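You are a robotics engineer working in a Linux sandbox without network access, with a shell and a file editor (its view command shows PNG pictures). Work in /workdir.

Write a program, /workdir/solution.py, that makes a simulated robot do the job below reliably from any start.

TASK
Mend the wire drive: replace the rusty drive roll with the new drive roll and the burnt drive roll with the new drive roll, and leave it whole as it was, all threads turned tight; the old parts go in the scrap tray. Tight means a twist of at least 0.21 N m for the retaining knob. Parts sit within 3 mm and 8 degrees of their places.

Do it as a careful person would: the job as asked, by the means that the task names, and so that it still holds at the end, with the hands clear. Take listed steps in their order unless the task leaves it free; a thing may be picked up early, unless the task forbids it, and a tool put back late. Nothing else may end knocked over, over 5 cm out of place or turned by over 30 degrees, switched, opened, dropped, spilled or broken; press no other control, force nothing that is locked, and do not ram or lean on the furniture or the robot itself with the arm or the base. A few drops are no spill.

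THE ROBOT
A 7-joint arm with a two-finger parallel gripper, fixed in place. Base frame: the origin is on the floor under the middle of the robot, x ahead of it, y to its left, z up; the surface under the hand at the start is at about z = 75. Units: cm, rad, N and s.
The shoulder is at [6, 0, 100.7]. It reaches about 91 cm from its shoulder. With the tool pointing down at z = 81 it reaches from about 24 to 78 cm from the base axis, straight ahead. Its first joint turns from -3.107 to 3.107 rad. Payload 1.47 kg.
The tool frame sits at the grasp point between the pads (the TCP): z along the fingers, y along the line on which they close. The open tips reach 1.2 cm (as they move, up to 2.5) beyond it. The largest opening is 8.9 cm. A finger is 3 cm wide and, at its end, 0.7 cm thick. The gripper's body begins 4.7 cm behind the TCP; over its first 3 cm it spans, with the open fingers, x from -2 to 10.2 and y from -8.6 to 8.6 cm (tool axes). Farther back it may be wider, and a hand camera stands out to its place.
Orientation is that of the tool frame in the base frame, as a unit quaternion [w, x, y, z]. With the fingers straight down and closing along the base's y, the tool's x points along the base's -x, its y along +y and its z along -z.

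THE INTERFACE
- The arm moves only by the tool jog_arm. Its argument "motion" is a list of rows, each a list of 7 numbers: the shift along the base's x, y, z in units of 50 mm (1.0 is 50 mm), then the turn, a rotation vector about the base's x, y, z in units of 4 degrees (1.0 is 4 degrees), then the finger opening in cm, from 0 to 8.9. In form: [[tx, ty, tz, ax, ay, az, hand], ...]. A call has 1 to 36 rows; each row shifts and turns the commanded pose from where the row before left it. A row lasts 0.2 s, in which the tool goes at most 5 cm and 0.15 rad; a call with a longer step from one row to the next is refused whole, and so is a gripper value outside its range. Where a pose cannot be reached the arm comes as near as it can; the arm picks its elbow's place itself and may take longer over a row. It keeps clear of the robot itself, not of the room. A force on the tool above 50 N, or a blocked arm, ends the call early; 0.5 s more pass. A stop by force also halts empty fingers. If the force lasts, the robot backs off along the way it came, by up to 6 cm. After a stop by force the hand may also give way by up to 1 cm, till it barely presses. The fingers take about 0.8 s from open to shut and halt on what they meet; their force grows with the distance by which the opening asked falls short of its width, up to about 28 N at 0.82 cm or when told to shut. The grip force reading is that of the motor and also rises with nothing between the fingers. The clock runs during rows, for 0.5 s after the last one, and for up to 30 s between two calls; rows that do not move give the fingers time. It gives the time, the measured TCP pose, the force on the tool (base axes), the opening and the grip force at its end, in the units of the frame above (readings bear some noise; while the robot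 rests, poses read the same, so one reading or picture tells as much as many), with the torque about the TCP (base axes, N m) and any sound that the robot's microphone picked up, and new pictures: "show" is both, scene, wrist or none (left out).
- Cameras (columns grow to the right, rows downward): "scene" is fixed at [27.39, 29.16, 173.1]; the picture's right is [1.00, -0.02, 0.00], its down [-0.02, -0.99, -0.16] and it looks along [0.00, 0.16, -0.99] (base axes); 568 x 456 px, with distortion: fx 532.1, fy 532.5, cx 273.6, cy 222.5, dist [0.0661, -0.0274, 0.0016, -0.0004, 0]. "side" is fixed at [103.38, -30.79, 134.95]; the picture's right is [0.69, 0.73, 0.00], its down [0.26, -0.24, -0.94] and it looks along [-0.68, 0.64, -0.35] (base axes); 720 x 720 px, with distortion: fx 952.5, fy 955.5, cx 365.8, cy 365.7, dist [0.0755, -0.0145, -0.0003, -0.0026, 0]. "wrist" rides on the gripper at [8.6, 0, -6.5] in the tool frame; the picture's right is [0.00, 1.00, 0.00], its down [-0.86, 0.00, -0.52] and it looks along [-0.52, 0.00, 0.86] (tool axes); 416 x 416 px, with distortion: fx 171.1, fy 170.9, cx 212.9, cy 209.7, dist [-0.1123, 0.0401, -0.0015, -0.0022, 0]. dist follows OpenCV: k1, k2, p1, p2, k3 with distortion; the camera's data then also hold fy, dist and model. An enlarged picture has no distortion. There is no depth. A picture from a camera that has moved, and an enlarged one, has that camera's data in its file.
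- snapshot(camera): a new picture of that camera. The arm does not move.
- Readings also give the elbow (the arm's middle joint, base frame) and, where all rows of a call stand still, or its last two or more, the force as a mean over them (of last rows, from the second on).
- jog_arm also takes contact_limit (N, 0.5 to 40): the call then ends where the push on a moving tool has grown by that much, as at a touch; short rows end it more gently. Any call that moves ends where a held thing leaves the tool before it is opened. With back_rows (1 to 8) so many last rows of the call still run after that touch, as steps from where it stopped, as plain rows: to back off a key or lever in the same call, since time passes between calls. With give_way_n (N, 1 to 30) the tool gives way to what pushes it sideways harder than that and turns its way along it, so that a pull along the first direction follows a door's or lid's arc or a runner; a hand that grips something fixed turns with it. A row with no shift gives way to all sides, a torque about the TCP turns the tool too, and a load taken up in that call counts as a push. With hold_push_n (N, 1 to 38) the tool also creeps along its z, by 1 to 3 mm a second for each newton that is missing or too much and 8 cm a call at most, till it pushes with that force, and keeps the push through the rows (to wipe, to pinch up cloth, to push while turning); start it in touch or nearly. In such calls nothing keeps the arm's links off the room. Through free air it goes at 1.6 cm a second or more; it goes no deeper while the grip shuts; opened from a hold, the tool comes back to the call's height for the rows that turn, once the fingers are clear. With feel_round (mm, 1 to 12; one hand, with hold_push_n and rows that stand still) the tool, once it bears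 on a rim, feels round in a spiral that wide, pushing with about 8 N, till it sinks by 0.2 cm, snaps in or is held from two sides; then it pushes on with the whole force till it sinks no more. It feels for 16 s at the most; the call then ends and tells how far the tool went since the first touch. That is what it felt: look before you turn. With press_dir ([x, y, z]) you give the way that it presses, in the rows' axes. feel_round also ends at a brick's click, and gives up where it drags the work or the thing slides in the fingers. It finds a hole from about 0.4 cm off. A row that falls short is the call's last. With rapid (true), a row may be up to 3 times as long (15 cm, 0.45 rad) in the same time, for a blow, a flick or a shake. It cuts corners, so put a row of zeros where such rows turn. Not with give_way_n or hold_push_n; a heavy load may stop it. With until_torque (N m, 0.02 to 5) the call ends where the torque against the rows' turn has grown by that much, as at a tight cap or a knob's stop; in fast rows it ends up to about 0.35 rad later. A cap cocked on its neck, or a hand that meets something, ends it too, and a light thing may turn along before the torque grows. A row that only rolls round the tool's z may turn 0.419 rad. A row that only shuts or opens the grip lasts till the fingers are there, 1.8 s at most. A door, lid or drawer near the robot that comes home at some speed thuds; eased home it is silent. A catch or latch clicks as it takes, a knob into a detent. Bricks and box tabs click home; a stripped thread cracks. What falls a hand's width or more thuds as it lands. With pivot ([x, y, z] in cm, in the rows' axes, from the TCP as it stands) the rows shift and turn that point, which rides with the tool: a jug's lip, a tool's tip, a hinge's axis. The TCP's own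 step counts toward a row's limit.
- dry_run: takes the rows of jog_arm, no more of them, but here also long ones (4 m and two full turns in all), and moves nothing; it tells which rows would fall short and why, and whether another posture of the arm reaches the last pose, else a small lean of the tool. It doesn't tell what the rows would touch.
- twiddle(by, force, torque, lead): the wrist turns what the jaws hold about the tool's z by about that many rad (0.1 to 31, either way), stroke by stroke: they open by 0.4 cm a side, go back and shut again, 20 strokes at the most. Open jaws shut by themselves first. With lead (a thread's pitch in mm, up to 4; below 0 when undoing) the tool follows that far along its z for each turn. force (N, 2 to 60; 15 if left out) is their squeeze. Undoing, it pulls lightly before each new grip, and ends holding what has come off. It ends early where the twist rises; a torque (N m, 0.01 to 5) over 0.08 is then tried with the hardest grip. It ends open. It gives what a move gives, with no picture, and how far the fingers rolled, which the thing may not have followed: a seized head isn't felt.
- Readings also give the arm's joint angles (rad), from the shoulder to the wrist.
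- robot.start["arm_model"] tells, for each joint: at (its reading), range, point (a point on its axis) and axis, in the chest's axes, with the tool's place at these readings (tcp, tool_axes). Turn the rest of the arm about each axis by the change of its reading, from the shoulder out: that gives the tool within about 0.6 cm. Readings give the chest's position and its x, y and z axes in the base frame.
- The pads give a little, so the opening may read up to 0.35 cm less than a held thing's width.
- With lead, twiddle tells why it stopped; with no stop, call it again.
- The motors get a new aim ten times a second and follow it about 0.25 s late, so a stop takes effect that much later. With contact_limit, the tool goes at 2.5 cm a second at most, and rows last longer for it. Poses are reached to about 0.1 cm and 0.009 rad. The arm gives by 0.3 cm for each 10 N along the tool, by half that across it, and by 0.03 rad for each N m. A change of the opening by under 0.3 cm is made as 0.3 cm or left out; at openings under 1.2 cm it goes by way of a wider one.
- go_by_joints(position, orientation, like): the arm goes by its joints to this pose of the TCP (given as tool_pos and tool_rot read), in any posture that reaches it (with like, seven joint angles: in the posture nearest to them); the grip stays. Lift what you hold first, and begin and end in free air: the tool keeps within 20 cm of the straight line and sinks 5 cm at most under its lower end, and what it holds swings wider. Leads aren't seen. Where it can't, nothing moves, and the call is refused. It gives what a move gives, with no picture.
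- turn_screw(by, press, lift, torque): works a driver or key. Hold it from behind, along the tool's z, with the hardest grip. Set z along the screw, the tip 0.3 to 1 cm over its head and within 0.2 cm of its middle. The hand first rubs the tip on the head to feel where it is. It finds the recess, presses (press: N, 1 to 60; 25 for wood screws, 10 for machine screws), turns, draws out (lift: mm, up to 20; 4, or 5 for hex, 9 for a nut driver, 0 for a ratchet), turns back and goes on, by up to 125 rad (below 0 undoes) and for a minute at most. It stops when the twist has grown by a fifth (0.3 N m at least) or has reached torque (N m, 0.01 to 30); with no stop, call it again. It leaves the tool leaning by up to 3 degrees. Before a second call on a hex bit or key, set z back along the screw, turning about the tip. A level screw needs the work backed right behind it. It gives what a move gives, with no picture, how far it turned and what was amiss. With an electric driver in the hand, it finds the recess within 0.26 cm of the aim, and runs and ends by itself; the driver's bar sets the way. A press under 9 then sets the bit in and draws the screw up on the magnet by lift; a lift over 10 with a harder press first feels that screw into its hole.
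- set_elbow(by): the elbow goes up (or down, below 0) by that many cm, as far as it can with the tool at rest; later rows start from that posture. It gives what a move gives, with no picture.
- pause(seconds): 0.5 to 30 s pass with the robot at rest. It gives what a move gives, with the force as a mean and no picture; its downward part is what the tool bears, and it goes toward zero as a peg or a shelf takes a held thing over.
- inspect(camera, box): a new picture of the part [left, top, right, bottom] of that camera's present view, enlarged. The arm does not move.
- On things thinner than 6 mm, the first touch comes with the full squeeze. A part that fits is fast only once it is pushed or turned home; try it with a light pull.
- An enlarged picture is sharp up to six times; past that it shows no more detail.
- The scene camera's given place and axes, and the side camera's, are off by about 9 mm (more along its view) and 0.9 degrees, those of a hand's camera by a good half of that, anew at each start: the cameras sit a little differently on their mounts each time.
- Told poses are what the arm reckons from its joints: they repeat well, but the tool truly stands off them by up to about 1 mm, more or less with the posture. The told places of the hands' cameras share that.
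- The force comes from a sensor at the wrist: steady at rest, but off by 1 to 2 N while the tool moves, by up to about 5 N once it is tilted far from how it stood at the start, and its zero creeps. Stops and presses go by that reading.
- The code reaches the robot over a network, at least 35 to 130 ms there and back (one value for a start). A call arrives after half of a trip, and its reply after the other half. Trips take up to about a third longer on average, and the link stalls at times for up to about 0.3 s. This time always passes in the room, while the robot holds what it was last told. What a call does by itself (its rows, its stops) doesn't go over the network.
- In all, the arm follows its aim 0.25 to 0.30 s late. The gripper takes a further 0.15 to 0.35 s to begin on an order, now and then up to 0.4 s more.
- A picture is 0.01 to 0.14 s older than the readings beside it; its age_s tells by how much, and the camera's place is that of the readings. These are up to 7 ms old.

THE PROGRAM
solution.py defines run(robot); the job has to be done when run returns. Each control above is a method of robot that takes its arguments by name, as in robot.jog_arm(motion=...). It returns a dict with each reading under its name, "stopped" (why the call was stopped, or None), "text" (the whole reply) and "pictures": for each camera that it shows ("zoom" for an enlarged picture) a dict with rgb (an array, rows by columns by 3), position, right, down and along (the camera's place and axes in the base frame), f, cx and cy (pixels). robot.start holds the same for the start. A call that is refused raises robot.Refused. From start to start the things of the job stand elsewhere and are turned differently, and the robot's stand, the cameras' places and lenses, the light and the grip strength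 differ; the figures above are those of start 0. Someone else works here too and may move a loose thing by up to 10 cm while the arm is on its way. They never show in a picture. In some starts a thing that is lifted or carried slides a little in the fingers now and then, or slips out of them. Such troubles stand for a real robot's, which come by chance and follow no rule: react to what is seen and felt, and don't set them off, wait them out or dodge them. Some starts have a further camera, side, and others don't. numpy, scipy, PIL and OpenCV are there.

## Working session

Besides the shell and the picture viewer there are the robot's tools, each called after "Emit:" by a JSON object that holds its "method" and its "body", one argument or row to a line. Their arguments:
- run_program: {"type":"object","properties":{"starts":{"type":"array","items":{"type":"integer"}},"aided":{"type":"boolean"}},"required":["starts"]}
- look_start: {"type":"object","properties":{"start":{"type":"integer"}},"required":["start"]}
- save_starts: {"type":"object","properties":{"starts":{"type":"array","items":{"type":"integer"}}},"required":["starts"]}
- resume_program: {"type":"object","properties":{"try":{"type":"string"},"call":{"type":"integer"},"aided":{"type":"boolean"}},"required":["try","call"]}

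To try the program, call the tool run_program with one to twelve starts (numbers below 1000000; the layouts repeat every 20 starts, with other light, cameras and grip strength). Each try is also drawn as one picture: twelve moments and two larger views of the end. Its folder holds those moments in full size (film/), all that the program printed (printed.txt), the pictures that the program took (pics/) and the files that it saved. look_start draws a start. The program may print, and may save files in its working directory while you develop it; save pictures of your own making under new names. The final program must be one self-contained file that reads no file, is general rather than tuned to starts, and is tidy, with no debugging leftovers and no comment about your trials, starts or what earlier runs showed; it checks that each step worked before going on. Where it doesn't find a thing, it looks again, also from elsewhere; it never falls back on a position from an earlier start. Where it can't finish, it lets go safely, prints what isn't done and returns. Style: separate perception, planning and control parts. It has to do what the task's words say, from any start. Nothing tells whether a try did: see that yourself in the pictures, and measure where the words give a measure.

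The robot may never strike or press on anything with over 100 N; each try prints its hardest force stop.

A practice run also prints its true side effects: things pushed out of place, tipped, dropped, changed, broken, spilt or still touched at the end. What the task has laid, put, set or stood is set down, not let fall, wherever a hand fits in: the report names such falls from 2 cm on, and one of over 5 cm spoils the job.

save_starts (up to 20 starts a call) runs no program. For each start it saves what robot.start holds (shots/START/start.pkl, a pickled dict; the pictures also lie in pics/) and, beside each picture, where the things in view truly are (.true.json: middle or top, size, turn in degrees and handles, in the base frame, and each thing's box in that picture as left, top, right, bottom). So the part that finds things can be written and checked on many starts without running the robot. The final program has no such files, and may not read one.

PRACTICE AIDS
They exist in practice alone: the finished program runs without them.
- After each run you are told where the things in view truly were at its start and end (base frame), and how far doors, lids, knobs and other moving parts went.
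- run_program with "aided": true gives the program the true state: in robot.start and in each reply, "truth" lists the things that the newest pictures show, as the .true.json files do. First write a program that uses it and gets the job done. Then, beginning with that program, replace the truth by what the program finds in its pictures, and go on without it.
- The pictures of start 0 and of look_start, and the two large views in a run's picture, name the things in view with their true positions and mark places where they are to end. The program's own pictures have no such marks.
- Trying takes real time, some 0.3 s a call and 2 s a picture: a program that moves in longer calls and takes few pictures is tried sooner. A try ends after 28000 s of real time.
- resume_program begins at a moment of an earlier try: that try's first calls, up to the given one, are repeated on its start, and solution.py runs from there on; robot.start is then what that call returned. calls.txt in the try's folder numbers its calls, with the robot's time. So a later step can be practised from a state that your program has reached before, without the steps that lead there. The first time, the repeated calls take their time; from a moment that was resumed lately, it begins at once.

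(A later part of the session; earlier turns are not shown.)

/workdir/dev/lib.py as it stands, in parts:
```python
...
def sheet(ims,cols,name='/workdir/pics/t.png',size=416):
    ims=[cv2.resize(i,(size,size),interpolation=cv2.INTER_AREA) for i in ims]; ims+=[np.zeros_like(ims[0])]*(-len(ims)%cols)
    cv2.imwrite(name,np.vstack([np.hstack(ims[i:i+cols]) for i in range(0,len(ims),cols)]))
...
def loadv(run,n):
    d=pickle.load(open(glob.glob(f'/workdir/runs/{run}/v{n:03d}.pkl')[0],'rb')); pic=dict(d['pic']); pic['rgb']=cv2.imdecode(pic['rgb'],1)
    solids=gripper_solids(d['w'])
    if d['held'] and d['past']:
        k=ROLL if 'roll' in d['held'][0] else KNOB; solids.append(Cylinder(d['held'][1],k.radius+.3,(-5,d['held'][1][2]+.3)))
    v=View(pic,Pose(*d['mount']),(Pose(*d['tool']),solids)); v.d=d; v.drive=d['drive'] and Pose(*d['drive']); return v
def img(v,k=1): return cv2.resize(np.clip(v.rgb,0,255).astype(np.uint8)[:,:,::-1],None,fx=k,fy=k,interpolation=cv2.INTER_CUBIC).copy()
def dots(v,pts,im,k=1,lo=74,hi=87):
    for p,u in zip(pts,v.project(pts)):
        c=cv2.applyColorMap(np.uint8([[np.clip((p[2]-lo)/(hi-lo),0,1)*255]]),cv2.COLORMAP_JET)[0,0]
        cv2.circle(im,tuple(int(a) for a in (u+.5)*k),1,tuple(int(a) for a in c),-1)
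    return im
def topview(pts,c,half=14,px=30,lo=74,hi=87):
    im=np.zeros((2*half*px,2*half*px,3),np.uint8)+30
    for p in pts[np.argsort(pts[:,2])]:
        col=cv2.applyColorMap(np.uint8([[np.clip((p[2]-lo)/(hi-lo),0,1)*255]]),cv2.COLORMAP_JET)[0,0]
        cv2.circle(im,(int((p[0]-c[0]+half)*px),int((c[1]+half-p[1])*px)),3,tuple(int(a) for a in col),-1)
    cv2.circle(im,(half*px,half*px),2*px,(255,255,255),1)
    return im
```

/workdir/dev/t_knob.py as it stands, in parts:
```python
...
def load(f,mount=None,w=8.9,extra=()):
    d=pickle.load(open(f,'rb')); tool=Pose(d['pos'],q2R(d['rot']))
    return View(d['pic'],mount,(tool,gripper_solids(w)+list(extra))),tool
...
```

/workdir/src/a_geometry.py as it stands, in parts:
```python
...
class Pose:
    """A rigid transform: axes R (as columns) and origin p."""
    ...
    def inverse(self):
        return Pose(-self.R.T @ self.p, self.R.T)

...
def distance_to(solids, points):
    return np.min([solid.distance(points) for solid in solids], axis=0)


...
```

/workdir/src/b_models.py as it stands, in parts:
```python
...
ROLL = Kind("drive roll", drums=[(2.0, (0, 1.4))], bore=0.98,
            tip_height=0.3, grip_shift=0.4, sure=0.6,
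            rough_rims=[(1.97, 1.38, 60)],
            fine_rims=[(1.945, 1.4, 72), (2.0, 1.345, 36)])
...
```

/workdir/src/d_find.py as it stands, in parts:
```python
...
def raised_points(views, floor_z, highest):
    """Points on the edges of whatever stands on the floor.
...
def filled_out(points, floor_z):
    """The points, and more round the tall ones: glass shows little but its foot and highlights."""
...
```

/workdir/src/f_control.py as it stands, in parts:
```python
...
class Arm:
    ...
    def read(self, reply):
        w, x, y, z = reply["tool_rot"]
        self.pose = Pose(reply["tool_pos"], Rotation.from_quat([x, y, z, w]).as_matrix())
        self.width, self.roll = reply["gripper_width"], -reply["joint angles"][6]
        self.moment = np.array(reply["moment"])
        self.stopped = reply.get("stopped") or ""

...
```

```bash
cd /workdir && cat src/e_plan.py src/f_control.py
```

```text
# ----------------------------------------------------------------------------------------------
# Planning
# ----------------------------------------------------------------------------------------------

SHOULDER = np.array([6.0, 0.0, 100.7])
WRIST_BEHIND, WRIST_INSIDE, WRIST_REACH = 24.7, 7.6, 63.6
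WRIST_ROLL = 155 * DEG
YAWS = np.arange(0, 360, 5) * DEG


def bearing(point):
    return np.arctan2(*(point - SHOULDER)[1::-1])


def heading(yaw):
    return np.array([np.cos(yaw), np.sin(yaw), 0.0])


def wrist_roll(tool):
    return wrap(tool.yaw - bearing(tool.p))


def in_reach(tool):
    flange = tool.p - WRIST_BEHIND * tool.axis
    out = heading(bearing(flange))
    wrist = flange - WRIST_INSIDE * unit(out - tool.axis * (out @ tool.axis))
    return np.linalg.norm(wrist - SHOULDER) < WRIST_REACH


def leaned_into_reach(tool, pivot=None):
    """The tool pose, with the fingers tipped outwards about a point as far as the reach needs."""
    pivot = tool.p if pivot is None else pivot
    hinge = np.cross(heading(bearing(tool.p)), UP)
    for angle in np.arange(0, 31) * DEG:
        lean = turn(hinge * angle)
        leaned = Pose(pivot + lean @ (tool.p - pivot), lean @ tool.R)
        if in_reach(leaned):
            break
    return leaned


def path(start, goal, roll, shift_step, turn_step):
    """Tool poses along a straight line that turn the way round that the wrist's roll allows."""
    rolled = roll + wrap(wrist_roll(start) - roll)
    twist = wrist_roll(goal) - rolled + wrap(bearing(goal.p) - bearing(start.p))
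    first, last = (rotvec_of(swing(-UP, pose.axis)) for pose in (start, goal))
    count = int(max(np.linalg.norm(goal.p - start.p) / shift_step,
                    (abs(twist) + np.linalg.norm(last - first)) / turn_step)) + 1
    return [Pose(start.p + s * (goal.p - start.p),
                 turn(first + s * (last - first)) @ Pose.hanging(goal.p, start.yaw + s * twist).R)
            for s in np.linspace(0, 1, count + 1)]


class Bench:
    """What is known of the room round the drive, and the tool poses that follow from it."""

    def __init__(self, drive):
        self.drive = drive
        self.first_seen = drive
        x, z = np.meshgrid(np.arange(-45, 35, 1.0), np.arange(0, 26, 1.0))
        behind = np.stack([x, FREE_BEHIND + 0.2 * z, FOOT_Z + z], -1).reshape(-1, 3)
        self.backdrop = drive(behind)
        self.body = np.vstack([solid.cover(0.3) for solid in drive_solids()])

    @property
    def floor_z(self):
        return self.drive.p[2] + FOOT_Z

    @property
    def travel_z(self):
        return self.drive.p[2] + 8.5

    @property
    def facing(self):
        """The hand's yaw with the camera over the pressure rollers."""
        return self.drive.yaw + np.pi / 2

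    def on_shaft(self, x, z=0.0):
        return self.drive @ Pose([x, 0, z])

    def on_deck(self, side):
        return self.drive @ Pose([np.sign(side) * DECK_CORNER[0], DECK_CORNER[1], DECK_Z])

    def obstacles(self, bare_shaft=None):
        """Points on top of the drive, of what is on its shafts and of the board behind it."""
        shafts = [solid.cover(0.3) for x in (-SHAFT_X, SHAFT_X) if x != bare_shaft
                  for solid in shaft_solids(x)]
        return np.vstack([self.drive(np.vstack([self.body, *shafts])), self.backdrop])

    def allows(self, point):
        """Whether the hand may go to a point."""
        return (self.first_seen.inverse()(point)[1] < FREE_BEHIND - 1
                and 25 < np.linalg.norm((point - SHOULDER)[:2]) < 82)

    def looking_at(self, point, height=13.0, ahead=5.0):
        """A tool pose from which the camera looks almost straight down on a point."""
        room = FREE_BEHIND - self.first_seen.inverse()(point)[1]
        ahead = max(ahead, 9.0 - room)
        yaw = bearing(point) + np.clip(wrap(self.facing - bearing(point)), -np.pi / 2, np.pi / 2)
        tcp = np.r_[(point - ahead * heading(yaw))[:2], max(point[2] + height, self.travel_z)]
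        return leaned_into_reach(Pose.hanging(tcp, yaw))

    def calibration_poses(self):
        target = self.drive([0, 1.5, 0])
        for yaw, pitch in [(0, 0), (0, 25), (80, 20), (80, 0), (-80, 0), (-80, 20)]:
            tool = Pose.hanging(target, self.facing + yaw * DEG)
            tool = tool @ Pose(R=turn([0, pitch * DEG, 0])) @ Pose([0, 0, -11.2])
            if abs(wrist_roll(tool)) < WRIST_ROLL:
                yield leaned_into_reach(tool, target)

    def route(self, start, goal):
        """Tool poses that lead over the things to above a goal, and turn clear of the board."""
        ends = [end.shifted(UP * max(0.0, self.travel_z - end.p[2])) for end in (start, goal)]
        if abs(wrap(goal.yaw - start.yaw)) > 20 * DEG:
            back = self.first_seen.R[:, 1]
            ends[1:1] = [end.shifted(-back * max(0.0, (end.p - self.first_seen.p) @ back - 6))
                         for end in ends]
        return [leaned_into_reach(end) for end in ends]

    def drawn_back(self, tool):
        """The tool pose moved back along the fingers to the travelling height."""
        distance = max(0.0, self.travel_z - tool.p[2]) / np.cos(tool.tilt)
        return leaned_into_reach(tool.shifted(-distance * tool.axis))


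def clearance(tool, opening, points, enough=1.0):
    """The least distance between the hand, on its way in, and points over its fingertips."""
    local = tool.inverse()(points)
    local = local[(local[:, 2] < tip_reach(opening) + 0.1) & (np.abs(local[:, :2]) < 12).all(1)]
    return min(enough, distance_to(hand_solids(opening), local).min()) if len(local) else enough


class Grasp:
    """A way to take a part: the camera's yaw, and the tool's lean about the closing line."""

    def __init__(self, yaw, pitch=0.0):
        self.yaw, self.pitch = yaw, pitch

    def tool(self, kind, part):
        axes = swing(UP, part.axis) @ Pose.hanging(part.p, self.yaw).R @ turn([0, self.pitch, 0])
        shift = -0.9 * np.sign(self.pitch) if self.pitch else kind.grip_shift
        over_tips = (kind.tip_height + 0.6 * abs(np.sin(self.pitch))) / np.cos(self.pitch)
        return Pose(part.p - axes @ [shift, 0, tip_reach(kind.width) + over_tips], axes)

    def is_like(self, other):
        return abs(wrap(self.yaw - other.yaw)) < 20 * DEG and self.pitch == other.pitch


def plan_grasp(kind, part, points, seen, failed):
    """The best grasp that is unlike those that failed, or None if none leaves the hand room.

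    Of the points, those only seen may belong to things that are taller than they look.
    """
    opening, best = kind.width + 1.0, (-np.inf, None)
    points = np.vstack([points, seen])
    points = points[np.linalg.norm((points - part.p)[:, :2], axis=1) < 18]
    if_tall = np.c_[seen[::3, :2], np.full(len(seen[::3]), part.p[2] + 11)]
    for pitch in np.array([0, 12, -12, 24, -24]) * DEG:
        for grasp in (Grasp(yaw, pitch) for yaw in YAWS):
            tool = grasp.tool(kind, part)
            skew = abs(wrap(grasp.yaw + np.pi / 2 - part.yaw, HEX_STEP)) if kind.bore else 0.0
            cost = (4 * abs(tool.R[2, 1]) + 0.2 * skew + 0.02 * wrist_roll(tool) ** 2
                    + 0.35 * (pitch != 0) + 0.3 * abs(pitch))
            if (1.5 - cost < best[0] or tool.tilt > 32 * DEG or abs(wrist_roll(tool)) > WRIST_ROLL
                    or not in_reach(tool.shifted(-4 * tool.axis))
                    or any(grasp.is_like(other) for other in failed)):
                continue
            room = clearance(tool, opening, points, enough=1.5)
            if room > 0:
                merit = np.sqrt(room) + 0.2 * max(-1.0, clearance(tool, opening, if_tall)) - cost
                best = max(best, (merit, grasp), key=lambda option: option[0])
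    return best[1]


def fingertips(kind):
    half = kind.width / 2 + 0.7
    return np.array(rectangle((-1.5, 1.5), (-half, half), tip_reach(kind.width)))


def grip_is_fit(kind, held):
    """Whether a part held like this can be put on its shaft."""
    heights = held.inverse()(fingertips(kind))[:, 2]
    return heights.min() > 0.1 and held.tilt < 15 * DEG and abs(held.p[0] - kind.grip_shift) < 0.8


def plan_mounting(kind, held, goal, points):
    """The tool pose that puts a held part on its shaft with the most room round the fingers."""
    steps = np.arange(6) * HEX_STEP if kind.bore else YAWS
    tools = [goal @ Pose.level((0, 0, 0), step) @ held.inverse() for step in steps]
    tools = [tool for tool in tools if abs(wrist_roll(tool)) < WRIST_ROLL]
    return max(tools, key=lambda tool: clearance(tool, kind.width + 0.5, points)
               - 0.2 * abs(wrap(tool.yaw - goal.yaw - np.pi / 2)))


def standing_on(kind, held, point, yaw):
    """The tool pose that stands a held part on a point, as level as fingers and reach allow."""
    rim = held(circle((0, 0, 0), kind.solids[-1].radius, 24).points)
    upright = Pose.hanging(point, yaw).R
    levelling = rotvec_of(swing(upright @ held.axis, UP))
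    for share in np.linspace(1, 0, 6):
        axes = turn(share * levelling) @ upright
        if (fingertips(kind) @ axes[2]).min() > (rim @ axes[2]).min() + 0.1:
            break
    axes = leaned_into_reach(Pose(point - axes @ held.p + 1.5 * UP, axes), point).R
    return Pose(point - np.r_[(axes @ held.p)[:2], (rim @ axes[2]).min()], axes)


def plan_setting_down(kind, held, point, points, near_yaw):
    """The tool pose that sets a held part down with the most room round the fingers."""
    tools = [standing_on(kind, held, point, yaw) for yaw in YAWS[::2]]
    tools = [tool for tool in tools if abs(wrist_roll(tool)) < WRIST_ROLL]
    return max(tools, key=lambda tool: clearance(tool, kind.width + 1.0, points)
               - 0.1 * abs(wrap(tool.yaw - near_yaw)))


def tray_rim(tray):
    x, y = TRAY_SIZE / 2 - TRAY_WALL
    return tray(polygon(rectangle((-x, x), (-y, y), TRAY_RIM), 0.3).points)


def tray_spots(tray, taken):
    """Places on the tray's floor for a roll, the freest first."""
    spots = tray([(0, y, TRAY_FLOOR) for y in (-2.9, 2.9, -4.2, 4.2, 0)])

    def merit(index):
        gaps = [np.linalg.norm((spots[index] - other)[:2]) for other in taken]
        return min(gaps + [5.5]) - 0.3 * (index > 1) + 0.01 * np.linalg.norm(spots[index] - SHOULDER)

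    return [spots[index] for index in sorted(range(len(spots)), key=merit, reverse=True)]


# ----------------------------------------------------------------------------------------------
# Control
# ----------------------------------------------------------------------------------------------

class Trouble(Exception):
    """A step did not work."""


class Slipped(Trouble):
    """A held part has left the fingers."""


class Blocked(Trouble):
    """The hand has touched something that it should have passed."""


class Part:
    """A loose part: its pose where last known, and its pose in the tool frame while it is held."""

    def __init__(self, kind, state="", pose=None):
        self.kind, self.state, self.pose, self.held = kind, state, pose, None
        self.name = f"{state} {kind.name}".strip()
        self.failed_grasps = []


class Arm:
    """Moves the tool and the fingers, and checks that they did as they were told.

    The pose is the one measured, the aim the one commanded.
    """

    ROWS = 36
    TOUCH = 3.0

    def __init__(self, robot):
        self.robot, self.load = robot, None
        self.read(robot.start)
        self.aim, self.opening = self.pose, min(self.width, FULL_OPENING)

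    def read(self, reply):
        w, x, y, z = reply["tool_rot"]
        self.pose = Pose(reply["tool_pos"], Rotation.from_quat([x, y, z, w]).as_matrix())
        self.width, self.roll = reply["gripper_width"], -reply["joint angles"][6]
        self.moment = np.array(reply["moment"])
        self.stopped = reply.get("stopped") or ""

    def is_at(self, goal, shift=0.4, angle=2.5 * DEG):
        return (np.linalg.norm(goal.p - self.pose.p) < shift
                and np.linalg.norm(rotvec_of(goal.R @ self.pose.R.T)) < angle)

    def jog(self, poses, **options):
        """Lead the aim through poses, one to a row, until something stops the arm."""
        for first in range(0, len(poses), self.ROWS):
            leg = [self.aim] + poses[first:first + self.ROWS]
            rows = [[*(b.p - a.p) / 5, *rotvec_of(b.R @ a.R.T) / (4 * DEG), self.opening]
                    for a, b in zip(leg, leg[1:])]
            self.read(self.robot.jog_arm(motion=np.array(rows).tolist(), **options))
            followed = not self.stopped and self.is_at(leg[-1])
            self.aim = leg[-1] if followed else self.pose
            self.check_load()
            if not followed:
                return

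    def check_load(self):
        load = self.load
        if load:
            load.pose = self.pose @ load.held
            if self.width < load.kind.width - 0.6 or "left the tool" in self.stopped:
                self.load = None
                raise Slipped(f"the {load.name} slipped out of the fingers")

    def go(self, goal, shift_step, **options):
        for _ in range(2):
            self.jog(path(self.aim, goal, self.roll, shift_step, 0.13)[1:], **options)
            if self.stopped or self.is_at(goal):
                break
        error = self.aim.inverse() @ self.pose
        self.aim = self.aim.nudged(0.25 * np.r_[error.p, rotvec_of(error.R)])

    def move(self, *goals, shift_step=2.5):
        """Go through free air."""
        for goal in goals:
            if not self.is_at(goal, 0.15, 0.8 * DEG):
                self.go(goal, shift_step)
                if not self.is_at(goal, 0.8, 4 * DEG):
                    raise Trouble(f"the arm fell short ({self.stopped or 'out of reach'})")

    def approach(self, goal):
        """Go slowly where the hand is near things."""
        self.go(goal, 0.3, contact_limit=self.TOUCH)
        if not self.is_at(goal):
            raise Blocked("the hand met something on its way")

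    def probe(self, shift, shift_step=0.1, limit=TOUCH):
        """Go on by a shift until the tool touches something. Tells whether it did."""
        shares = np.linspace(0, 1, int(np.linalg.norm(shift) / shift_step) + 2)[1:]
        self.jog([self.aim.shifted(share * shift) for share in shares], contact_limit=limit)
        return bool(self.stopped)

    def feel_in(self):
        """Feel round for the way down, and end with the held part resting lightly."""
        self.jog([self.aim] * 10, hold_push_n=8, feel_round=3, press_dir=[0, 0, -1])
        if not self.stopped:
            self.probe(-0.5 * UP, shift_step=0.05, limit=2.0)

    def set_opening(self, opening):
        self.load, self.opening = None, min(opening, FULL_OPENING)
        self.jog([self.aim] * 2)

    def take(self, part):
        """Shut the fingers on a part."""
        self.set_opening(0.0)
        if abs(self.width - part.kind.width) > 0.35:
            self.set_opening(max(self.width, part.kind.width) + 0.9)
            raise Trouble(f"the fingers missed the {part.name}")
        self.carry(part)

    def carry(self, part):
        self.load, self.opening, part.held = part, 0.0, self.pose.inverse() @ part.pose

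    def twiddle(self, **options):
        self.load = None
        self.read(self.robot.twiddle(force=30, **options))
        self.aim, self.opening = self.pose, min(self.width, FULL_OPENING)
        return self.stopped

    def bears_twist(self, twist):
        """Whether what the open fingers stand round holds against a clockwise twist."""
        opening, zero = self.opening, self.moment[2]
        self.set_opening(0.0)
        felt = 0.0
        for _ in range(12):
            self.jog([self.aim @ Pose.level((0, 0, 0), 0.5 * DEG)] * 3)
            felt = self.moment[2] - zero
            if felt >= twist:
                break
        self.set_opening(opening)
        return felt >= twist
```

```bash
cd /workdir && cat src/g_job.py
```

```text
# ----------------------------------------------------------------------------------------------
# The job
# ----------------------------------------------------------------------------------------------

class Station:
    """The robot at the bench: it finds the things, and picks parts up and sets them down."""

    def __init__(self, robot):
        self.arm = Arm(robot)
        self.eyes = Eyes(robot, self.arm)
        self.bench = self.tray = None
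        self.scene_error = np.zeros(3)
        self.white = np.ones(3)
        self.loose = []

    def travel(self, goal):
        """Go to a tool pose; under the travelling height the hand goes only along its fingers."""
        tool = self.arm.pose
        if np.linalg.norm((goal.p - tool.p)[:2]) > 1 or abs(wrap(goal.yaw - tool.yaw)) > 10 * DEG:
            self.back_off()
            self.arm.move(*self.bench.route(self.arm.pose, self.bench.drawn_back(goal)))
        if goal.p[2] < self.bench.travel_z - 0.1:
            self.arm.approach(goal)
        else:
            self.arm.move(goal)

    def back_off(self):
        tool = self.arm.pose
        if tool.p[2] < self.bench.travel_z - 0.3:
            near = leaned_into_reach(tool.shifted(-2.5 * tool.axis))
            self.arm.move(near, self.bench.drawn_back(near), shift_step=1.0)

    def lookouts(self):
        """Move the arm to one place after another, so that the cameras see past it."""
        yield
        tool = self.arm.pose
        self.arm.move(leaned_into_reach(Pose([*tool.p[:2], max(tool.p[2], 97.0)], tool.R)))
        for swing_by in (0, -30, 30, -60, 60):
            yaw = bearing(tool.p) + swing_by * DEG
            self.arm.move(Pose.hanging(SHOULDER + 34 * heading(yaw) + 6 * UP, yaw))
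            yield

    # Finding the drive and the tray

    def find_drive(self):
        for _ in self.lookouts():
            for camera, least in ((self.eyes.overview, 0.5), (self.eyes.wide, 0.55)):
                score, guess = spot_drive(camera())
                if score < least:
                    continue
                self.arm.move(Bench(guess).looking_at(guess.p, height=15.0))
                view = self.eyes.close_up(guess([0, 1, 0]), 14)
                drive, share = fit_drive(view, guess, UNKNOWN, reach=4.5)
                if share > 0.5:
                    return drive, guess
        raise Trouble("the wire drive was not found")

    def survey(self):
        """Find the drive, and use it to learn where the hand's camera sits."""
        drive, guess = self.find_drive()
        self.bench, sightings = Bench(drive), []
        for tool in list(self.bench.calibration_poses()):
            self.arm.move(tool)
            view = self.eyes.close_up(drive([0, 1, 0]), 10.5)
            seen, share = fit_drive(view, drive, UNKNOWN, reach=3.0)
            if share > 0.6:
                sightings.append((view, view.camera.inverse() @ seen))
        if len(sightings) < 4:
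            raise Trouble("the wire drive could not be measured")
        mount, drive = calibrate(sightings, self.eyes.mount, drive)
        views = [view for view, _ in sightings]
        if min(support([view], DRIVE.gears, drive, 0.06) for view in views) < 0.5:
            raise Trouble("the views of the wire drive do not agree")
        self.eyes.mount, self.bench = mount, Bench(drive)
        self.scene_error = (drive.p - guess.p) * [1, 1, 0]
        self.white = colour_on(views, drive @ Pose([0, -1.2, 0]), 0.9, 0.0)
        return views

    def sees_drive(self):
        """Bring the drive's pose up to date from where the hand is."""
        drive = self.bench.drive
        view = self.eyes.close_up(drive([0, 1, 0]), 8.5)
        for reach in (0.0, 2.5):
            seen, share = fit_drive(view, drive, reach=reach)
            if share > 0.6:
                self.bench.drive = seen
                return True
        return False

    def look_at_drive(self):
        self.travel(self.bench.looking_at(self.bench.drive.p, height=10.0, ahead=2.0))
        if not self.sees_drive():
            drive, _ = self.find_drive()
            self.bench.drive = Pose([*drive.p[:2], self.bench.drive.p[2]],
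                                    Pose.level(drive.p, drive.yaw).R)
            self.travel(self.bench.looking_at(drive.p, height=10.0, ahead=2.0))
            if not self.sees_drive():
                raise Trouble("the wire drive was lost from sight")

    def sees_tray(self):
        score, tray = spot_tray(self.eyes.wide(), self.bench.floor_z)
        if score > 0.7:
            self.tray = tray
        return score > 0.7

    def look_at_tray(self):
        if self.tray:
            self.travel(self.bench.looking_at(self.tray.p, height=17.0))
            if self.sees_tray():
                return
        for _ in self.lookouts():
            score, guess = spot_tray(self.eyes.overview(), self.bench.floor_z)
            if score > 0.4 and self.bench.allows(guess.p):
                self.travel(self.bench.looking_at(guess.p + self.scene_error, height=17.0))
            if self.sees_tray():
                return
        raise Trouble("the scrap tray was not found")

    def in_tray(self, point):
        local = self.tray.inverse()(point)
        return (np.abs(local[:2]) < TRAY_SIZE / 2 - 1.2).all() and local[2] < TRAY_RIM

    # Finding loose parts

    def is_mounted(self, point):
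        return any(np.linalg.norm((self.bench.on_shaft(x).p - point)[:2]) < 1.5
                   for x in self.shafts_in_use)

    def likely_places(self, part):
        """Points near which a part may lie, the likeliest first."""
        bench, kind = self.bench, part.kind
        level = bench.floor_z + kind.height
        if part.pose:
            yield np.r_[part.pose.p[:2], level]
        for view_from in ([None] + [(x, y) for y in (-6, 6) for x in (-18, 0, 18)] + [None]):
            if view_from:
                centre = np.r_[bench.first_seen([*view_from, 0])[:2], level]
                self.travel(bench.looking_at(centre, height=17.0))
                spots = spot_rounds(self.eyes.close_up(centre, 14), kind, centre, 14)
            else:
                spots = spot_rounds(self.eyes.overview(), kind, np.r_[bench.drive.p[:2], level], 38, 9)
                spots = [(score, point + self.scene_error) for score, point in spots]
            for score, point in spots:
                on_drive = (np.abs(bench.drive.inverse()(point)[:2] - [0, 1.2]) < [10, 6.5]).all()
                if score > 0.5 and bench.allows(point) and not on_drive:
                    yield point

    def recognise(self, part, top):
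        """The pose of a part of the wanted kind and state whose top is near a point, if any."""
        view = self.eyes.close_up(top, 3.5)
        if part.kind is KNOB:
            guess = Pose(top - KNOB.height * UP)
            guess = guess.shifted(Edges(view, KNOB.rough, guess).best_shift(1.0))
            pose, share = fit_part([view], KNOB, guess, RESTING)
        else:
            pose, share = fit_roll_at(view, top)
            if roll_state(colour_on([view], pose, 1.55, ROLL.height) / self.white) != part.state:
                return None
        return levelled(pose) if share > part.kind.sure and not self.is_mounted(pose.p) else None

    def find(self, part):
        bench, kind = self.bench, part.kind
        for place in self.likely_places(part):
            self.travel(bench.looking_at(place))
            view = self.eyes.close_up(place, 9)
            spots = [spot for z in (place[2], bench.drive.p[2] + DECK_Z + kind.height)
                     for spot in spot_rounds(view, kind, np.r_[place[:2], z], 8, count=2)]
            for score, top in sorted(spots, key=lambda spot: -spot[0]):
                part.pose = score > 0.4 and self.recognise(part, top)
                if part.pose:
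                    return
        part.pose = None
        raise Trouble(f"the {part.name} was not found")

    # Picking up and setting down

    def surroundings(self, part):
        """Points on whatever stands round a part."""
        middle, views = part.kind.middle(part.pose), []
        centre = self.bench.looking_at(middle, height=18.0, ahead=6.0)
        for shift in [(0, 0, 0), (0, 4, 0), (0, -4, 0), (-3.5, 0, 0), (3.5, 0, 0)]:
            self.travel(leaned_into_reach(centre @ Pose(shift)))
            views.append(self.eyes.close_up(middle + 5 * UP, 12.5))
        floor_z = middle[2] - part.kind.height / 2
        points = raised_points(views, floor_z, self.bench.travel_z - 2)
        own = distance_to(part.kind.solids, part.pose.inverse()(points)) < 0.5
        return filled_out(points[~own], floor_z)

    def known_obstacles(self, part, shaft=None):
        points = [other.kind.cover(other.pose) for other in self.loose
                  if other is not part and other.pose]
        if self.tray:
            points.append(tray_rim(self.tray))
        return np.vstack([self.bench.obstacles(shaft), *points])

    def pick(self, part, shaft):
        """Take a part that lies loose, and lift it."""
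        kind = part.kind
        grasp = plan_grasp(kind, part.pose, self.known_obstacles(part, shaft),
                           self.surroundings(part), part.failed_grasps)
        if not grasp:
            raise Trouble(f"the hand has no room at the {part.name}")
        tool = grasp.tool(kind, part.pose)
        self.arm.set_opening(kind.width + 1.0)
        try:
            self.travel(tool.shifted(-4 * tool.axis))
            view = self.eyes.close_up(kind.middle(part.pose), 3.4)
            seen, share = fit_part([view], kind, part.pose, np.r_[0.5, 0.5, 0.1, RESTING[3:]])
            if share < kind.sure or np.linalg.norm(seen.p - part.pose.p) > 0.8:
                raise Trouble(f"the {part.name} is no longer where it was")
            part.pose = levelled(seen)
            self.close_in(grasp.tool(kind, part.pose), kind)
        except Blocked:
            part.failed_grasps.append(grasp)
            raise
        part.failed_grasps = []
        self.arm.take(part)
        self.back_off()

    def close_in(self, tool, kind):
        """Bring the open fingers down beside a part."""
        self.arm.approach(tool.shifted(-(kind.height - kind.tip_height + 0.6) * tool.axis))
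        self.arm.probe(tool.p - self.arm.aim.p, shift_step=0.15)
        if not self.arm.is_at(tool, 0.35):
            raise Blocked(f"the fingers met something beside the {kind.name}")

    def measure_grip(self, part):
        kind = part.kind
        view = self.eyes.close_up(self.arm.pose(kind.middle(part.held)), 3.0, past_load=False)
        held, share = fit_held(view, kind, part.held)
        if share > 0.35:
            part.held = held
        return share > 0.35

    def lower(self, part, tool):
        """Set the held part down at a tool pose; tells whether it came to stand that low."""
        self.travel(leaned_into_reach(tool.shifted(3.0 * UP)))
        self.arm.approach(tool.shifted(2.0 * UP))
        self.arm.probe(-3.3 * UP)
        if self.arm.pose.p[2] > tool.p[2] + 0.6:
            return False
        self.arm.set_opening(part.kind.width + 0.7)
        part.pose = Pose.level([*part.pose.p[:2], (tool @ part.held).p[2]], part.pose.yaw)
        return True

    def park(self, part, side):
        """Stand the held part on a front corner of the deck."""
        def plan():
            return plan_setting_down(part.kind, part.held, self.bench.on_deck(side).p,
                                     self.known_obstacles(part), self.bench.facing)

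        self.travel(plan().shifted(5.5 * UP))
        if not self.sees_drive():
            self.look_at_drive()
        self.measure_grip(part)
        if not self.lower(part, plan()):
            raise Trouble(f"the {part.name} could not be set down on the deck")
        part.pose.p[2] = self.bench.on_deck(side).p[2]
        self.back_off()


class Job(Station):
    """The steps of the repair, each tried until it has been seen to work."""

    TRIES = 6

    def __init__(self, robot):
        super().__init__(robot)
        self.shafts_in_use = [-SHAFT_X, SHAFT_X]
        self.left = ["replacing the rusty drive roll", "replacing the burnt drive roll"]

    def persist(self, step, *arguments):
        for attempt in range(self.TRIES):
            try:
                return step(*arguments)
            except Trouble as trouble:
                print(f"{trouble}; " + ("trying again" if attempt < self.TRIES - 1 else "giving up"))
                if attempt == self.TRIES - 1:
                    raise
                if self.bench:
                    self.recover()

    def recover(self):
        if not self.arm.load and self.arm.opening < 1:
            self.arm.set_opening(ROLL.width + 1.0)
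        self.back_off()

    def run(self):
        views = self.persist(self.survey)

        def rustiness(x):
            knob = [Cylinder((0, 0), KNOB.radius, (ROLL.height + 1.4, ROLL.height + KNOB.height))]
            red, _, blue = colour_on(views, self.bench.on_shaft(x), 1.7, ROLL.height, knob)
            return red / blue

        self.persist(self.look_at_tray)
        for x, state in zip(sorted(self.shafts_in_use, key=rustiness, reverse=True),
                            ("rusty", "burnt")):
            self.replace_roll(x, state)
            self.left.pop(0)
        self.clear_hand()

    def replace_roll(self, x, state):
        knob, old, new = Part(KNOB), Part(ROLL, state), Part(ROLL, "new")
        self.loose += [knob, old]
        self.persist(self.take_off_knob, knob, x)
        self.persist(self.scrap_roll, old, x)
        self.persist(self.mount_roll, new, x)
        self.persist(self.mount_knob, knob, x)
        self.loose.remove(knob)
        self.shafts_in_use.append(x)

    def go_to_shaft(self, kind, x, z):
        """Bring the open fingers down beside a part that sits on a shaft."""
        self.look_at_drive()
        self.arm.opening = kind.width + 0.9
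        grasp = Grasp(self.bench.facing).tool(kind, self.bench.on_shaft(x, z))
        self.travel(grasp.shifted(3.5 * UP))
        if not self.sees_drive():
            raise Trouble("the wire drive was lost from sight")
        self.close_in(Grasp(self.bench.facing).tool(kind, self.bench.on_shaft(x, z)), kind)

    def knob_height(self, x):
        """How high the knob stands on a shaft, or None if it is not there."""
        self.look_at_drive()
        view = self.eyes.close_up(self.bench.on_shaft(x, 3.2).p, 3.5)
        spread = np.r_[0.03, 0.03, 0.5, 1 * DEG, 1 * DEG, 1 * DEG]
        pose, share = max((fit_part([view], KNOB, self.bench.on_shaft(x, z), spread, (0.15, 0.1))
                           for z in np.arange(ROLL.height, STUD_TOP + 0.2, 0.3)),
                          key=lambda result: result[1])
        return pose.p[2] - self.bench.drive.p[2] if share > KNOB.sure else None

    def unscrew(self, knob, x, z):
        self.go_to_shaft(KNOB, x, z)
        knob.pose = self.bench.on_shaft(x, z)
        held = self.arm.pose.inverse() @ knob.pose
        for _ in range(5):
            if self.arm.twiddle(by=-20, lead=-THREAD_PITCH_MM):
                break
        if "come off" not in self.arm.stopped:
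            raise Trouble(f"the retaining knob did not come off ({self.arm.stopped})")
        knob.pose = self.arm.pose @ held
        self.arm.carry(knob)
        if self.arm.probe(1.2 * UP, limit=4.0):
            self.arm.set_opening(KNOB.width + 0.9)
            raise Trouble("the retaining knob still hangs on its thread")

    def take_off_knob(self, knob, x):
        if not self.arm.load:
            z = self.knob_height(x)
            if z is not None or knob.pose is None:
                self.unscrew(knob, x, z or ROLL.height)
            else:
                self.fetch(knob, x)
        if x in self.shafts_in_use:
            self.shafts_in_use.remove(x)
        self.back_off()
        self.park(knob, -x)

    def fetch(self, part, shaft):
        self.find(part)
        self.pick(part, shaft)

    def roll_on_shaft(self, x):
        """The pose, in the shaft's frame, of the roll that is on it, or None."""
        self.look_at_drive()
        shaft = self.bench.on_shaft(x)
        view = self.eyes.close_up(shaft([0, 0, 1]), 3.5)
        pose, share = max((fit_part([view], ROLL, shaft.shifted(z * UP), RESTING, (0.2, 0.1))
                           for z in (0.0, 0.6, 1.2)), key=lambda result: result[1])
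        pose = shaft.inverse() @ pose
        return pose if share > ROLL.sure and np.linalg.norm(pose.p[:2]) < 1 else None

    def scrap_roll(self, old, x):
        if not self.arm.load:
            seat = self.roll_on_shaft(x) if old.pose else Pose()
            if seat:
                self.go_to_shaft(ROLL, x, seat.p[2])
                old.pose = self.bench.on_shaft(x, seat.p[2])
                self.arm.take(old)
                if self.arm.probe((STUD_TOP + 0.5) * UP, shift_step=0.15, limit=12.0):
                    self.arm.set_opening(ROLL.width + 0.7)
                    raise Trouble(f"the {old.name} sticks on its shaft")
            else:
                self.look_at_tray()
                self.find(old)
                if self.in_tray(ROLL.middle(old.pose)):
                    return
                self.fetch(old, x)
        self.look_at_tray()
        self.measure_grip(old)
        taken = [part.pose.p for part in self.loose if part is not old and part.pose]
        for spot in tray_spots(self.tray, taken):
            tool = plan_setting_down(ROLL, old.held, spot, self.known_obstacles(old),
                                     self.bench.facing)
            if self.lower(old, tool):
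                self.back_off()
                return
            self.back_off()
        raise Trouble(f"the {old.name} could not be set down in the tray")

    def line_up(self, part, x, z, gap):
        """Hold a part straight over its place on a shaft, with a gap under it."""
        def plan():
            return plan_mounting(part.kind, part.held, self.bench.on_shaft(x, z),
                                 self.known_obstacles(part, x))

        self.travel(plan().shifted((gap + 1.5) * UP))
        if not self.sees_drive():
            self.look_at_drive()
        if not self.measure_grip(part) or not grip_is_fit(part.kind, part.held):
            self.park(part, x if part.kind is ROLL else -x)
            raise Trouble(f"the {part.name} needs a new grip")
        self.travel(plan().shifted(gap * UP))
        self.measure_grip(part)
        self.sees_drive()
        self.arm.approach(plan().shifted(gap * UP))

    def slide_down(self, part, z):
        """Lower a held part on its shaft, feeling for the way if it catches. Tells if it is down."""
        def gap():
            return part.pose.p[2] - self.bench.drive.p[2] - z

        for limit in (3.0, 5.0):
            if gap() > 0.25:
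                self.arm.probe(-(gap() + 0.45) * UP, shift_step=0.08, limit=limit)
        if gap() > 0.25:
            self.arm.feel_in()
        return -0.4 < gap() < 0.28

    def mount_roll(self, new, x):
        if not self.arm.load:
            seat = new.pose and self.roll_on_shaft(x)
            if seat and is_seated(seat):
                return
            if seat:
                new.pose = self.bench.on_shaft(x) @ seat
                self.pick(new, x)
            else:
                self.fetch(new, x)
        self.line_up(new, x, 0.0, STUD_TOP + 0.5)
        if not self.slide_down(new, 0.0):
            raise Trouble("the new drive roll did not go down on its shaft")
        self.arm.set_opening(ROLL.width + 0.5)
        self.back_off()
        seat = self.roll_on_shaft(x)
        if not (seat and is_seated(seat)):
            raise Trouble("the new drive roll does not sit on its shaft")

    def start_thread(self, knob, x):
        """Bring the knob down on its stud until the thread can take it."""
        self.line_up(knob, x, THREAD_START, STUD_TOP - THREAD_START + 0.5)
        if not self.slide_down(knob, THREAD_START):
            raise Trouble("the retaining knob did not find its stud")

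    def mount_knob(self, knob, x):
        z = None if self.arm.load else self.knob_height(x)
        if z is not None:
            self.go_to_shaft(KNOB, x, z)
        else:
            if not self.arm.load:
                self.fetch(knob, x)
            self.start_thread(knob, x)
        for _ in range(5):
            if self.arm.twiddle(by=20, lead=THREAD_PITCH_MM, torque=1.4 * TIGHT_TWIST):
                break
        if "torque" not in self.arm.stopped or not self.arm.bears_twist(1.15 * TIGHT_TWIST):
            raise Trouble(f"the retaining knob did not come tight ({self.arm.stopped})")
        self.back_off()
        z = self.knob_height(x)
        if z is None or abs(z - ROLL.height) > 0.2:
            raise Trouble("the retaining knob does not sit on its roll")

    def clear_hand(self):
        self.back_off()
        self.travel(self.bench.looking_at(self.bench.drive.p, height=17.0, ahead=8.0))

    def let_go(self):
        """Put down whatever is in the hand, and draw the hand away."""
        if self.arm.load:
            self.back_off()
            self.park(self.arm.load, SHAFT_X)
        self.clear_hand()


def is_seated(seat):
    return np.linalg.norm(seat.p) < 0.2 and seat.tilt < 4 * DEG


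def run(robot):
    job = Job(robot)
    try:
        job.run()
    except (Trouble, robot.Refused) as trouble:
        print(f"Stopped: {trouble}. Not done: {', '.join(job.left)}.")
        if job.bench:
            job.let_go()
```

```bash
cd /workdir && cat dev/hook.py dev/lib.py dev/t_cloud.py dev/x_survey.py; grep plan_grasp runs/015_*/log.txt; ls runs
```

```text
# ---- development hook (not part of the final program)
import pickle as _pickle, time as _time, traceback as _tb
_state = {"n": 0, "job": None, "clock": 0}
def _P(p):
    if not p: return "None"
    return "[%.2f %.2f %.2f y%.1f t%.1f]" % (*p.p, p.yaw / DEG, p.tilt / DEG)
def _log(*a): print("%6.1f" % _state["clock"], *a)
_read = Arm.read
def _r(self, reply):
    _read(self, reply); _state["clock"] = reply["clock"]
    _log("   arm", _P(self.pose), "w", self.width, "F", reply["wrist_force"], "Mz", reply["moment"][2], "j7", reply["joint angles"][6], self.stopped[:110])
    extra = [l for l in reply["text"].split("\n") if l and not l.startswith(("clock", "tool_", "wrist_f", "moment", "gripper_w", "grip_f", "joint a", "elbow", "chest", "stopped"))]
    if extra: _log("      text", " | ".join(extra)[:300])
Arm.read = _r
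_hv = Eyes.hand_view
def _h(self, picture, past_load=True):
    v = _hv(self, picture, past_load); _state["n"] += 1; v.n = _state["n"]
    pic = dict(picture); pic["rgb"] = cv2.imencode(".png", picture["rgb"])[1]
    ld = self.arm.load
    _pickle.dump({"pic": pic, "mount": (self.mount.p, self.mount.R), "tool": (self.arm.pose.p, self.arm.pose.R), "w": self.arm.width,
                  "held": ld and (ld.kind.name, ld.held.p, ld.held.R), "past": past_load,
                  "drive": _state["job"].bench and (_state["job"].bench.drive.p, _state["job"].bench.drive.R)}, open("v%03d.pkl" % v.n, "wb"))
    return v
Eyes.hand_view = _h
def _wrapf(name, show):
    f = globals()[name]
    def g(*a, **k):
        _state["depth"] = _state.get("depth", 0) + 1; t = _time.process_time()
        try: r = f(*a, **k)
        finally: _state["depth"] -= 1
        if _state["depth"] == 0: _log("  ", name, "v%d" % _state["n"], show(r, a), "%.1fs" % (_time.process_time() - t))
        return r
    globals()[name] = g
for _n in ("fit_drive", "fit_part", "fit_roll_at", "fit_held"): _wrapf(_n, lambda r, a: _P(r[0]) + " %.2f" % r[1])
for _n in ("spot_drive", "spot_tray"): _wrapf(_n, lambda r, a: _P(r[1]) + " %.2f" % r[0])
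_wrapf("spot_rounds", lambda r, a: " ".join("%.2f@(%.1f,%.1f,%.1f)" % (s, *p) for s, p in r))
_wrapf("calibrate", lambda r, a: str(r[0].p.round(2)) + _P(r[1]))
_wrapf("plan_grasp", lambda r, a: r and "yaw %.0f pitch %.0f room %.2f" % (r.yaw / DEG, r.pitch / DEG, clearance(r.tool(a[0], a[1]), a[0].width + 1, np.vstack([a[2], a[3]]), 3)))
_wrapf("raised_points", lambda r, a: len(r))
_wrapf("roll_state", lambda r, a: r + str((a[0] / a[0].mean()).round(2)))
def _wrapm(cls, name):
    f = getattr(cls, name)
    def g(self, *a, **k):
        _log(">", name, *[getattr(x, "name", x if isinstance(x, (float, str)) else "") for x in a])
        return f(self, *a, **k)
    setattr(cls, name, g)
for _n in ("survey", "find", "pick", "park", "look_at_tray", "lower"): _wrapm(Station, _n)
for _n in ("take_off_knob", "scrap_roll", "mount_roll", "mount_knob", "line_up"): _wrapm(Job, _n)
_init = Job.__init__
def _i(self, robot): _state["job"] = self; _init(self, robot)
Job.__init__ = _i
_run = run
def run(robot):
    import io, contextlib
    buf = io.StringIO()
    try:
        with contextlib.redirect_stdout(buf): _run(robot)
    except Exception: buf.write(_tb.format_exc())
    open("log.txt", "w").write(buf.getvalue())
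    print("\n".join(l for l in buf.getvalue().split("\n") if not l[:7].strip().replace(".", "").isdigit())[-1500:], "clock", _state["clock"])
import sys,pickle,glob,json,time
for f in ['a_geometry','b_models','c_fit','d_find']: exec(compile(open(f'/workdir/src/{f}.py').read(),f'/workdir/src/{f}.py','exec'))
def truth(s):
    seen={}
    for f in sorted(glob.glob(f'/workdir/shots/{s}/pics/*.true.json')):
        for t in json.load(open(f))['things']: seen[(t['name'],tuple(t.get('centre',t.get('top'))))]=t
    return list(seen.values())
def draw(view,shape,pose,im=None,col=(0,255,0),k=1):
    if im is None: im=cv2.resize(np.clip(view.rgb,0,255).astype(np.uint8)[:,:,::-1],None,fx=k,fy=k,interpolation=cv2.INTER_CUBIC).copy()
    for u in Edges(view,shape,pose).pixels: cv2.circle(im,tuple(int(a) for a in np.round(((u+.5)*k-.5)*8)),6,col,-1,cv2.LINE_AA,3)
    return im
def sheet(ims,cols,name='/workdir/pics/t.png',size=416):
    ims=[cv2.resize(i,(size,size),interpolation=cv2.INTER_AREA) for i in ims]; ims+=[np.zeros_like(ims[0])]*(-len(ims)%cols)
    cv2.imwrite(name,np.vstack([np.hstack(ims[i:i+cols]) for i in range(0,len(ims),cols)]))
for f in ['e_plan','f_control','g_job']: exec(compile(open(f'/workdir/src/{f}.py').read(),f'/workdir/src/{f}.py','exec'))
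def loadv(run,n):
    d=pickle.load(open(glob.glob(f'/workdir/runs/{run}/v{n:03d}.pkl')[0],'rb')); pic=dict(d['pic']); pic['rgb']=cv2.imdecode(pic['rgb'],1)
    solids=gripper_solids(d['w'])
    if d['held'] and d['past']:
        k=ROLL if 'roll' in d['held'][0] else KNOB; solids.append(Cylinder(d['held'][1],k.radius+.3,(-5,d['held'][1][2]+.3)))
    v=View(pic,Pose(*d['mount']),(Pose(*d['tool']),solids)); v.d=d; v.drive=d['drive'] and Pose(*d['drive']); return v
def img(v,k=1): return cv2.resize(np.clip(v.rgb,0,255).astype(np.uint8)[:,:,::-1],None,fx=k,fy=k,interpolation=cv2.INTER_CUBIC).copy()
def dots(v,pts,im,k=1,lo=74,hi=87):
    for p,u in zip(pts,v.project(pts)):
        c=cv2.applyColorMap(np.uint8([[np.clip((p[2]-lo)/(hi-lo),0,1)*255]]),cv2.COLORMAP_JET)[0,0]
        cv2.circle(im,tuple(int(a) for a in (u+.5)*k),1,tuple(int(a) for a in c),-1)
    return im
def topview(pts,c,half=14,px=30,lo=74,hi=87):
    im=np.zeros((2*half*px,2*half*px,3),np.uint8)+30
    for p in pts[np.argsort(pts[:,2])]:
        col=cv2.applyColorMap(np.uint8([[np.clip((p[2]-lo)/(hi-lo),0,1)*255]]),cv2.COLORMAP_JET)[0,0]
        cv2.circle(im,(int((p[0]-c[0]+half)*px),int((c[1]+half-p[1])*px)),3,tuple(int(a) for a in col),-1)
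    cv2.circle(im,(half*px,half*px),2*px,(255,255,255),1)
    return im
exec(open('/workdir/dev/lib.py').read())
for s in (0,1,19,2): print(s,[(t['name'],t['centre'],t['size'],t['yaw']) for t in truth(s) if 'leaflet' in t['name']])
V=[loadv('014_start1',n) for n in (25,26,27,28)]
pts=raised_points(V,75.06,87.3)
top=topview(pts,(3.76,67.9)); cv2.circle(top,(int((2.5-3.76+14)*30),int((67.9+14-74)*30)),59,(0,255,0),1)
sheet([img(V[0],2),img(V[2],2),dots(V[0],pts,img(V[0],2),2),top],2,size=832)

def _survey_only(self):
    self.persist(self.survey)
    for i in range(2):
        new = Part(ROLL, "new")
        self.find(new)
        plan_grasp(ROLL, new.pose, self.known_obstacles(new, -SHAFT_X), self.surroundings(new), [])
        print("roll", new.pose.p.round(2), "last view", _state["n"])
        _pickle.dump((new.pose.p, new.pose.R, _state["n"]), open("roll%d.pkl" % i, "wb"))
        p = new.pose.p
        old = self.is_mounted
        self.is_mounted = lambda q, p=p: np.linalg.norm((q - p)[:2]) < 2 or old(q)
        lp = self.likely_places
        self.likely_places = lambda part, p=p: (q for q in lp(part) if np.linalg.norm((q - p)[:2]) > 3)
        self.clear_hand() if False else self.travel(self.bench.looking_at(self.bench.drive([17, 0, 0])))
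Job.run = _survey_only
runs/015_start1/log.txt:  39.0    plan_grasp v15 yaw 315 pitch 0 room 0.08 0.5s
runs/015_start1/log.txt:  57.2    plan_grasp v22 yaw 320 pitch 0 room 0.14 1.0s
runs/015_start11/log.txt:  35.8    plan_grasp v14 yaw 310 pitch 0 room 0.22 1.2s
runs/015_start11/log.txt:  55.0    plan_grasp v21 yaw 330 pitch 24 room 1.06 2.8s
runs/015_start17/log.txt:  43.3    plan_grasp v22 yaw 220 pitch 0 room 0.03 2.7s
runs/015_start17/log.txt:  62.5    plan_grasp v29 yaw 90 pitch -24 room 1.29 0.4s
runs/015_start26/log.txt:  40.6    plan_grasp v18 yaw 295 pitch 0 room 1.00 1.8s
runs/015_start26/log.txt:  60.3    plan_grasp v25 yaw 120 pitch 24 room 1.09 1.0s
runs/015_start5/log.txt:  41.8    plan_grasp v20 yaw 355 pitch -24 room 0.53 0.6s
runs/015_start5/log.txt:  60.0    plan_grasp v27 yaw 310 pitch 0 room 0.43 1.3s
002_start0
003_start0
004_start0
005_start0
006_start0
007_start0
008_start0
009_start0
010_start0
011_start0
012_start0
013_start0
014_start1
014_start14
014_start16
014_start6
015_start1
015_start11
015_start17
015_start26
015_start5
```

```bash
cd /workdir && cat > dev/t_cloud.py <<'EOF'
exec(open('/workdir/dev/lib.py').read())
ims=[]
for run in sys.argv[1:]:
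    for i in range(2):
        p,R,n=pickle.load(open(f'/workdir/runs/{run}/roll{i}.pkl','rb'))
        part=Pose(p,R)
        V=[loadv(run,k) for k in range(n-4,n+1)]
        fz=p[2]
        pts=raised_points(V,fz,V[0].drive.p[2]+6.5)
        own=distance_to(ROLL.solids,part.inverse()(pts))<0.5
        f=filled_out(pts[~own],fz)
        print(run,i,p.round(2),len(pts),len(f),f[:,2].max().round(1), 'drive frame',V[0].drive.inverse()(p).round(1))
        top=topview(f,p)
        ims+=[dots(V[0],pts,img(V[0],2),2),top]
sheet(ims,4,size=500)
EOF
python3 dev/t_cloud.py 015_start1 015_start11 015_start17
```

```text
015_start1 0 [ 5.88 57.87 74.94] 1426 1699 87.7 drive frame [-20.6  -4.4  -5.8]
015_start1 1 [ 3.77 67.93 75.08] 2362 5938 87.8 drive frame [-22.7   5.7  -5.7]
015_start11 0 [ 4.48 63.12 75.02] 2217 5542 85.8 drive frame [-22.2   5.8  -5.7]
015_start11 1 [12.7  60.65 75.03] 2294 9764 87.7 drive frame [-13.9   3.4  -5.7]
015_start17 0 [15.97 55.58 74.94] 2103 8578 87.5 drive frame [-15.5   3.1  -5.8]
015_start17 1 [16.51 43.22 74.81] 644 1107 86.6 drive frame [-14.8  -9.3  -5.9]
```

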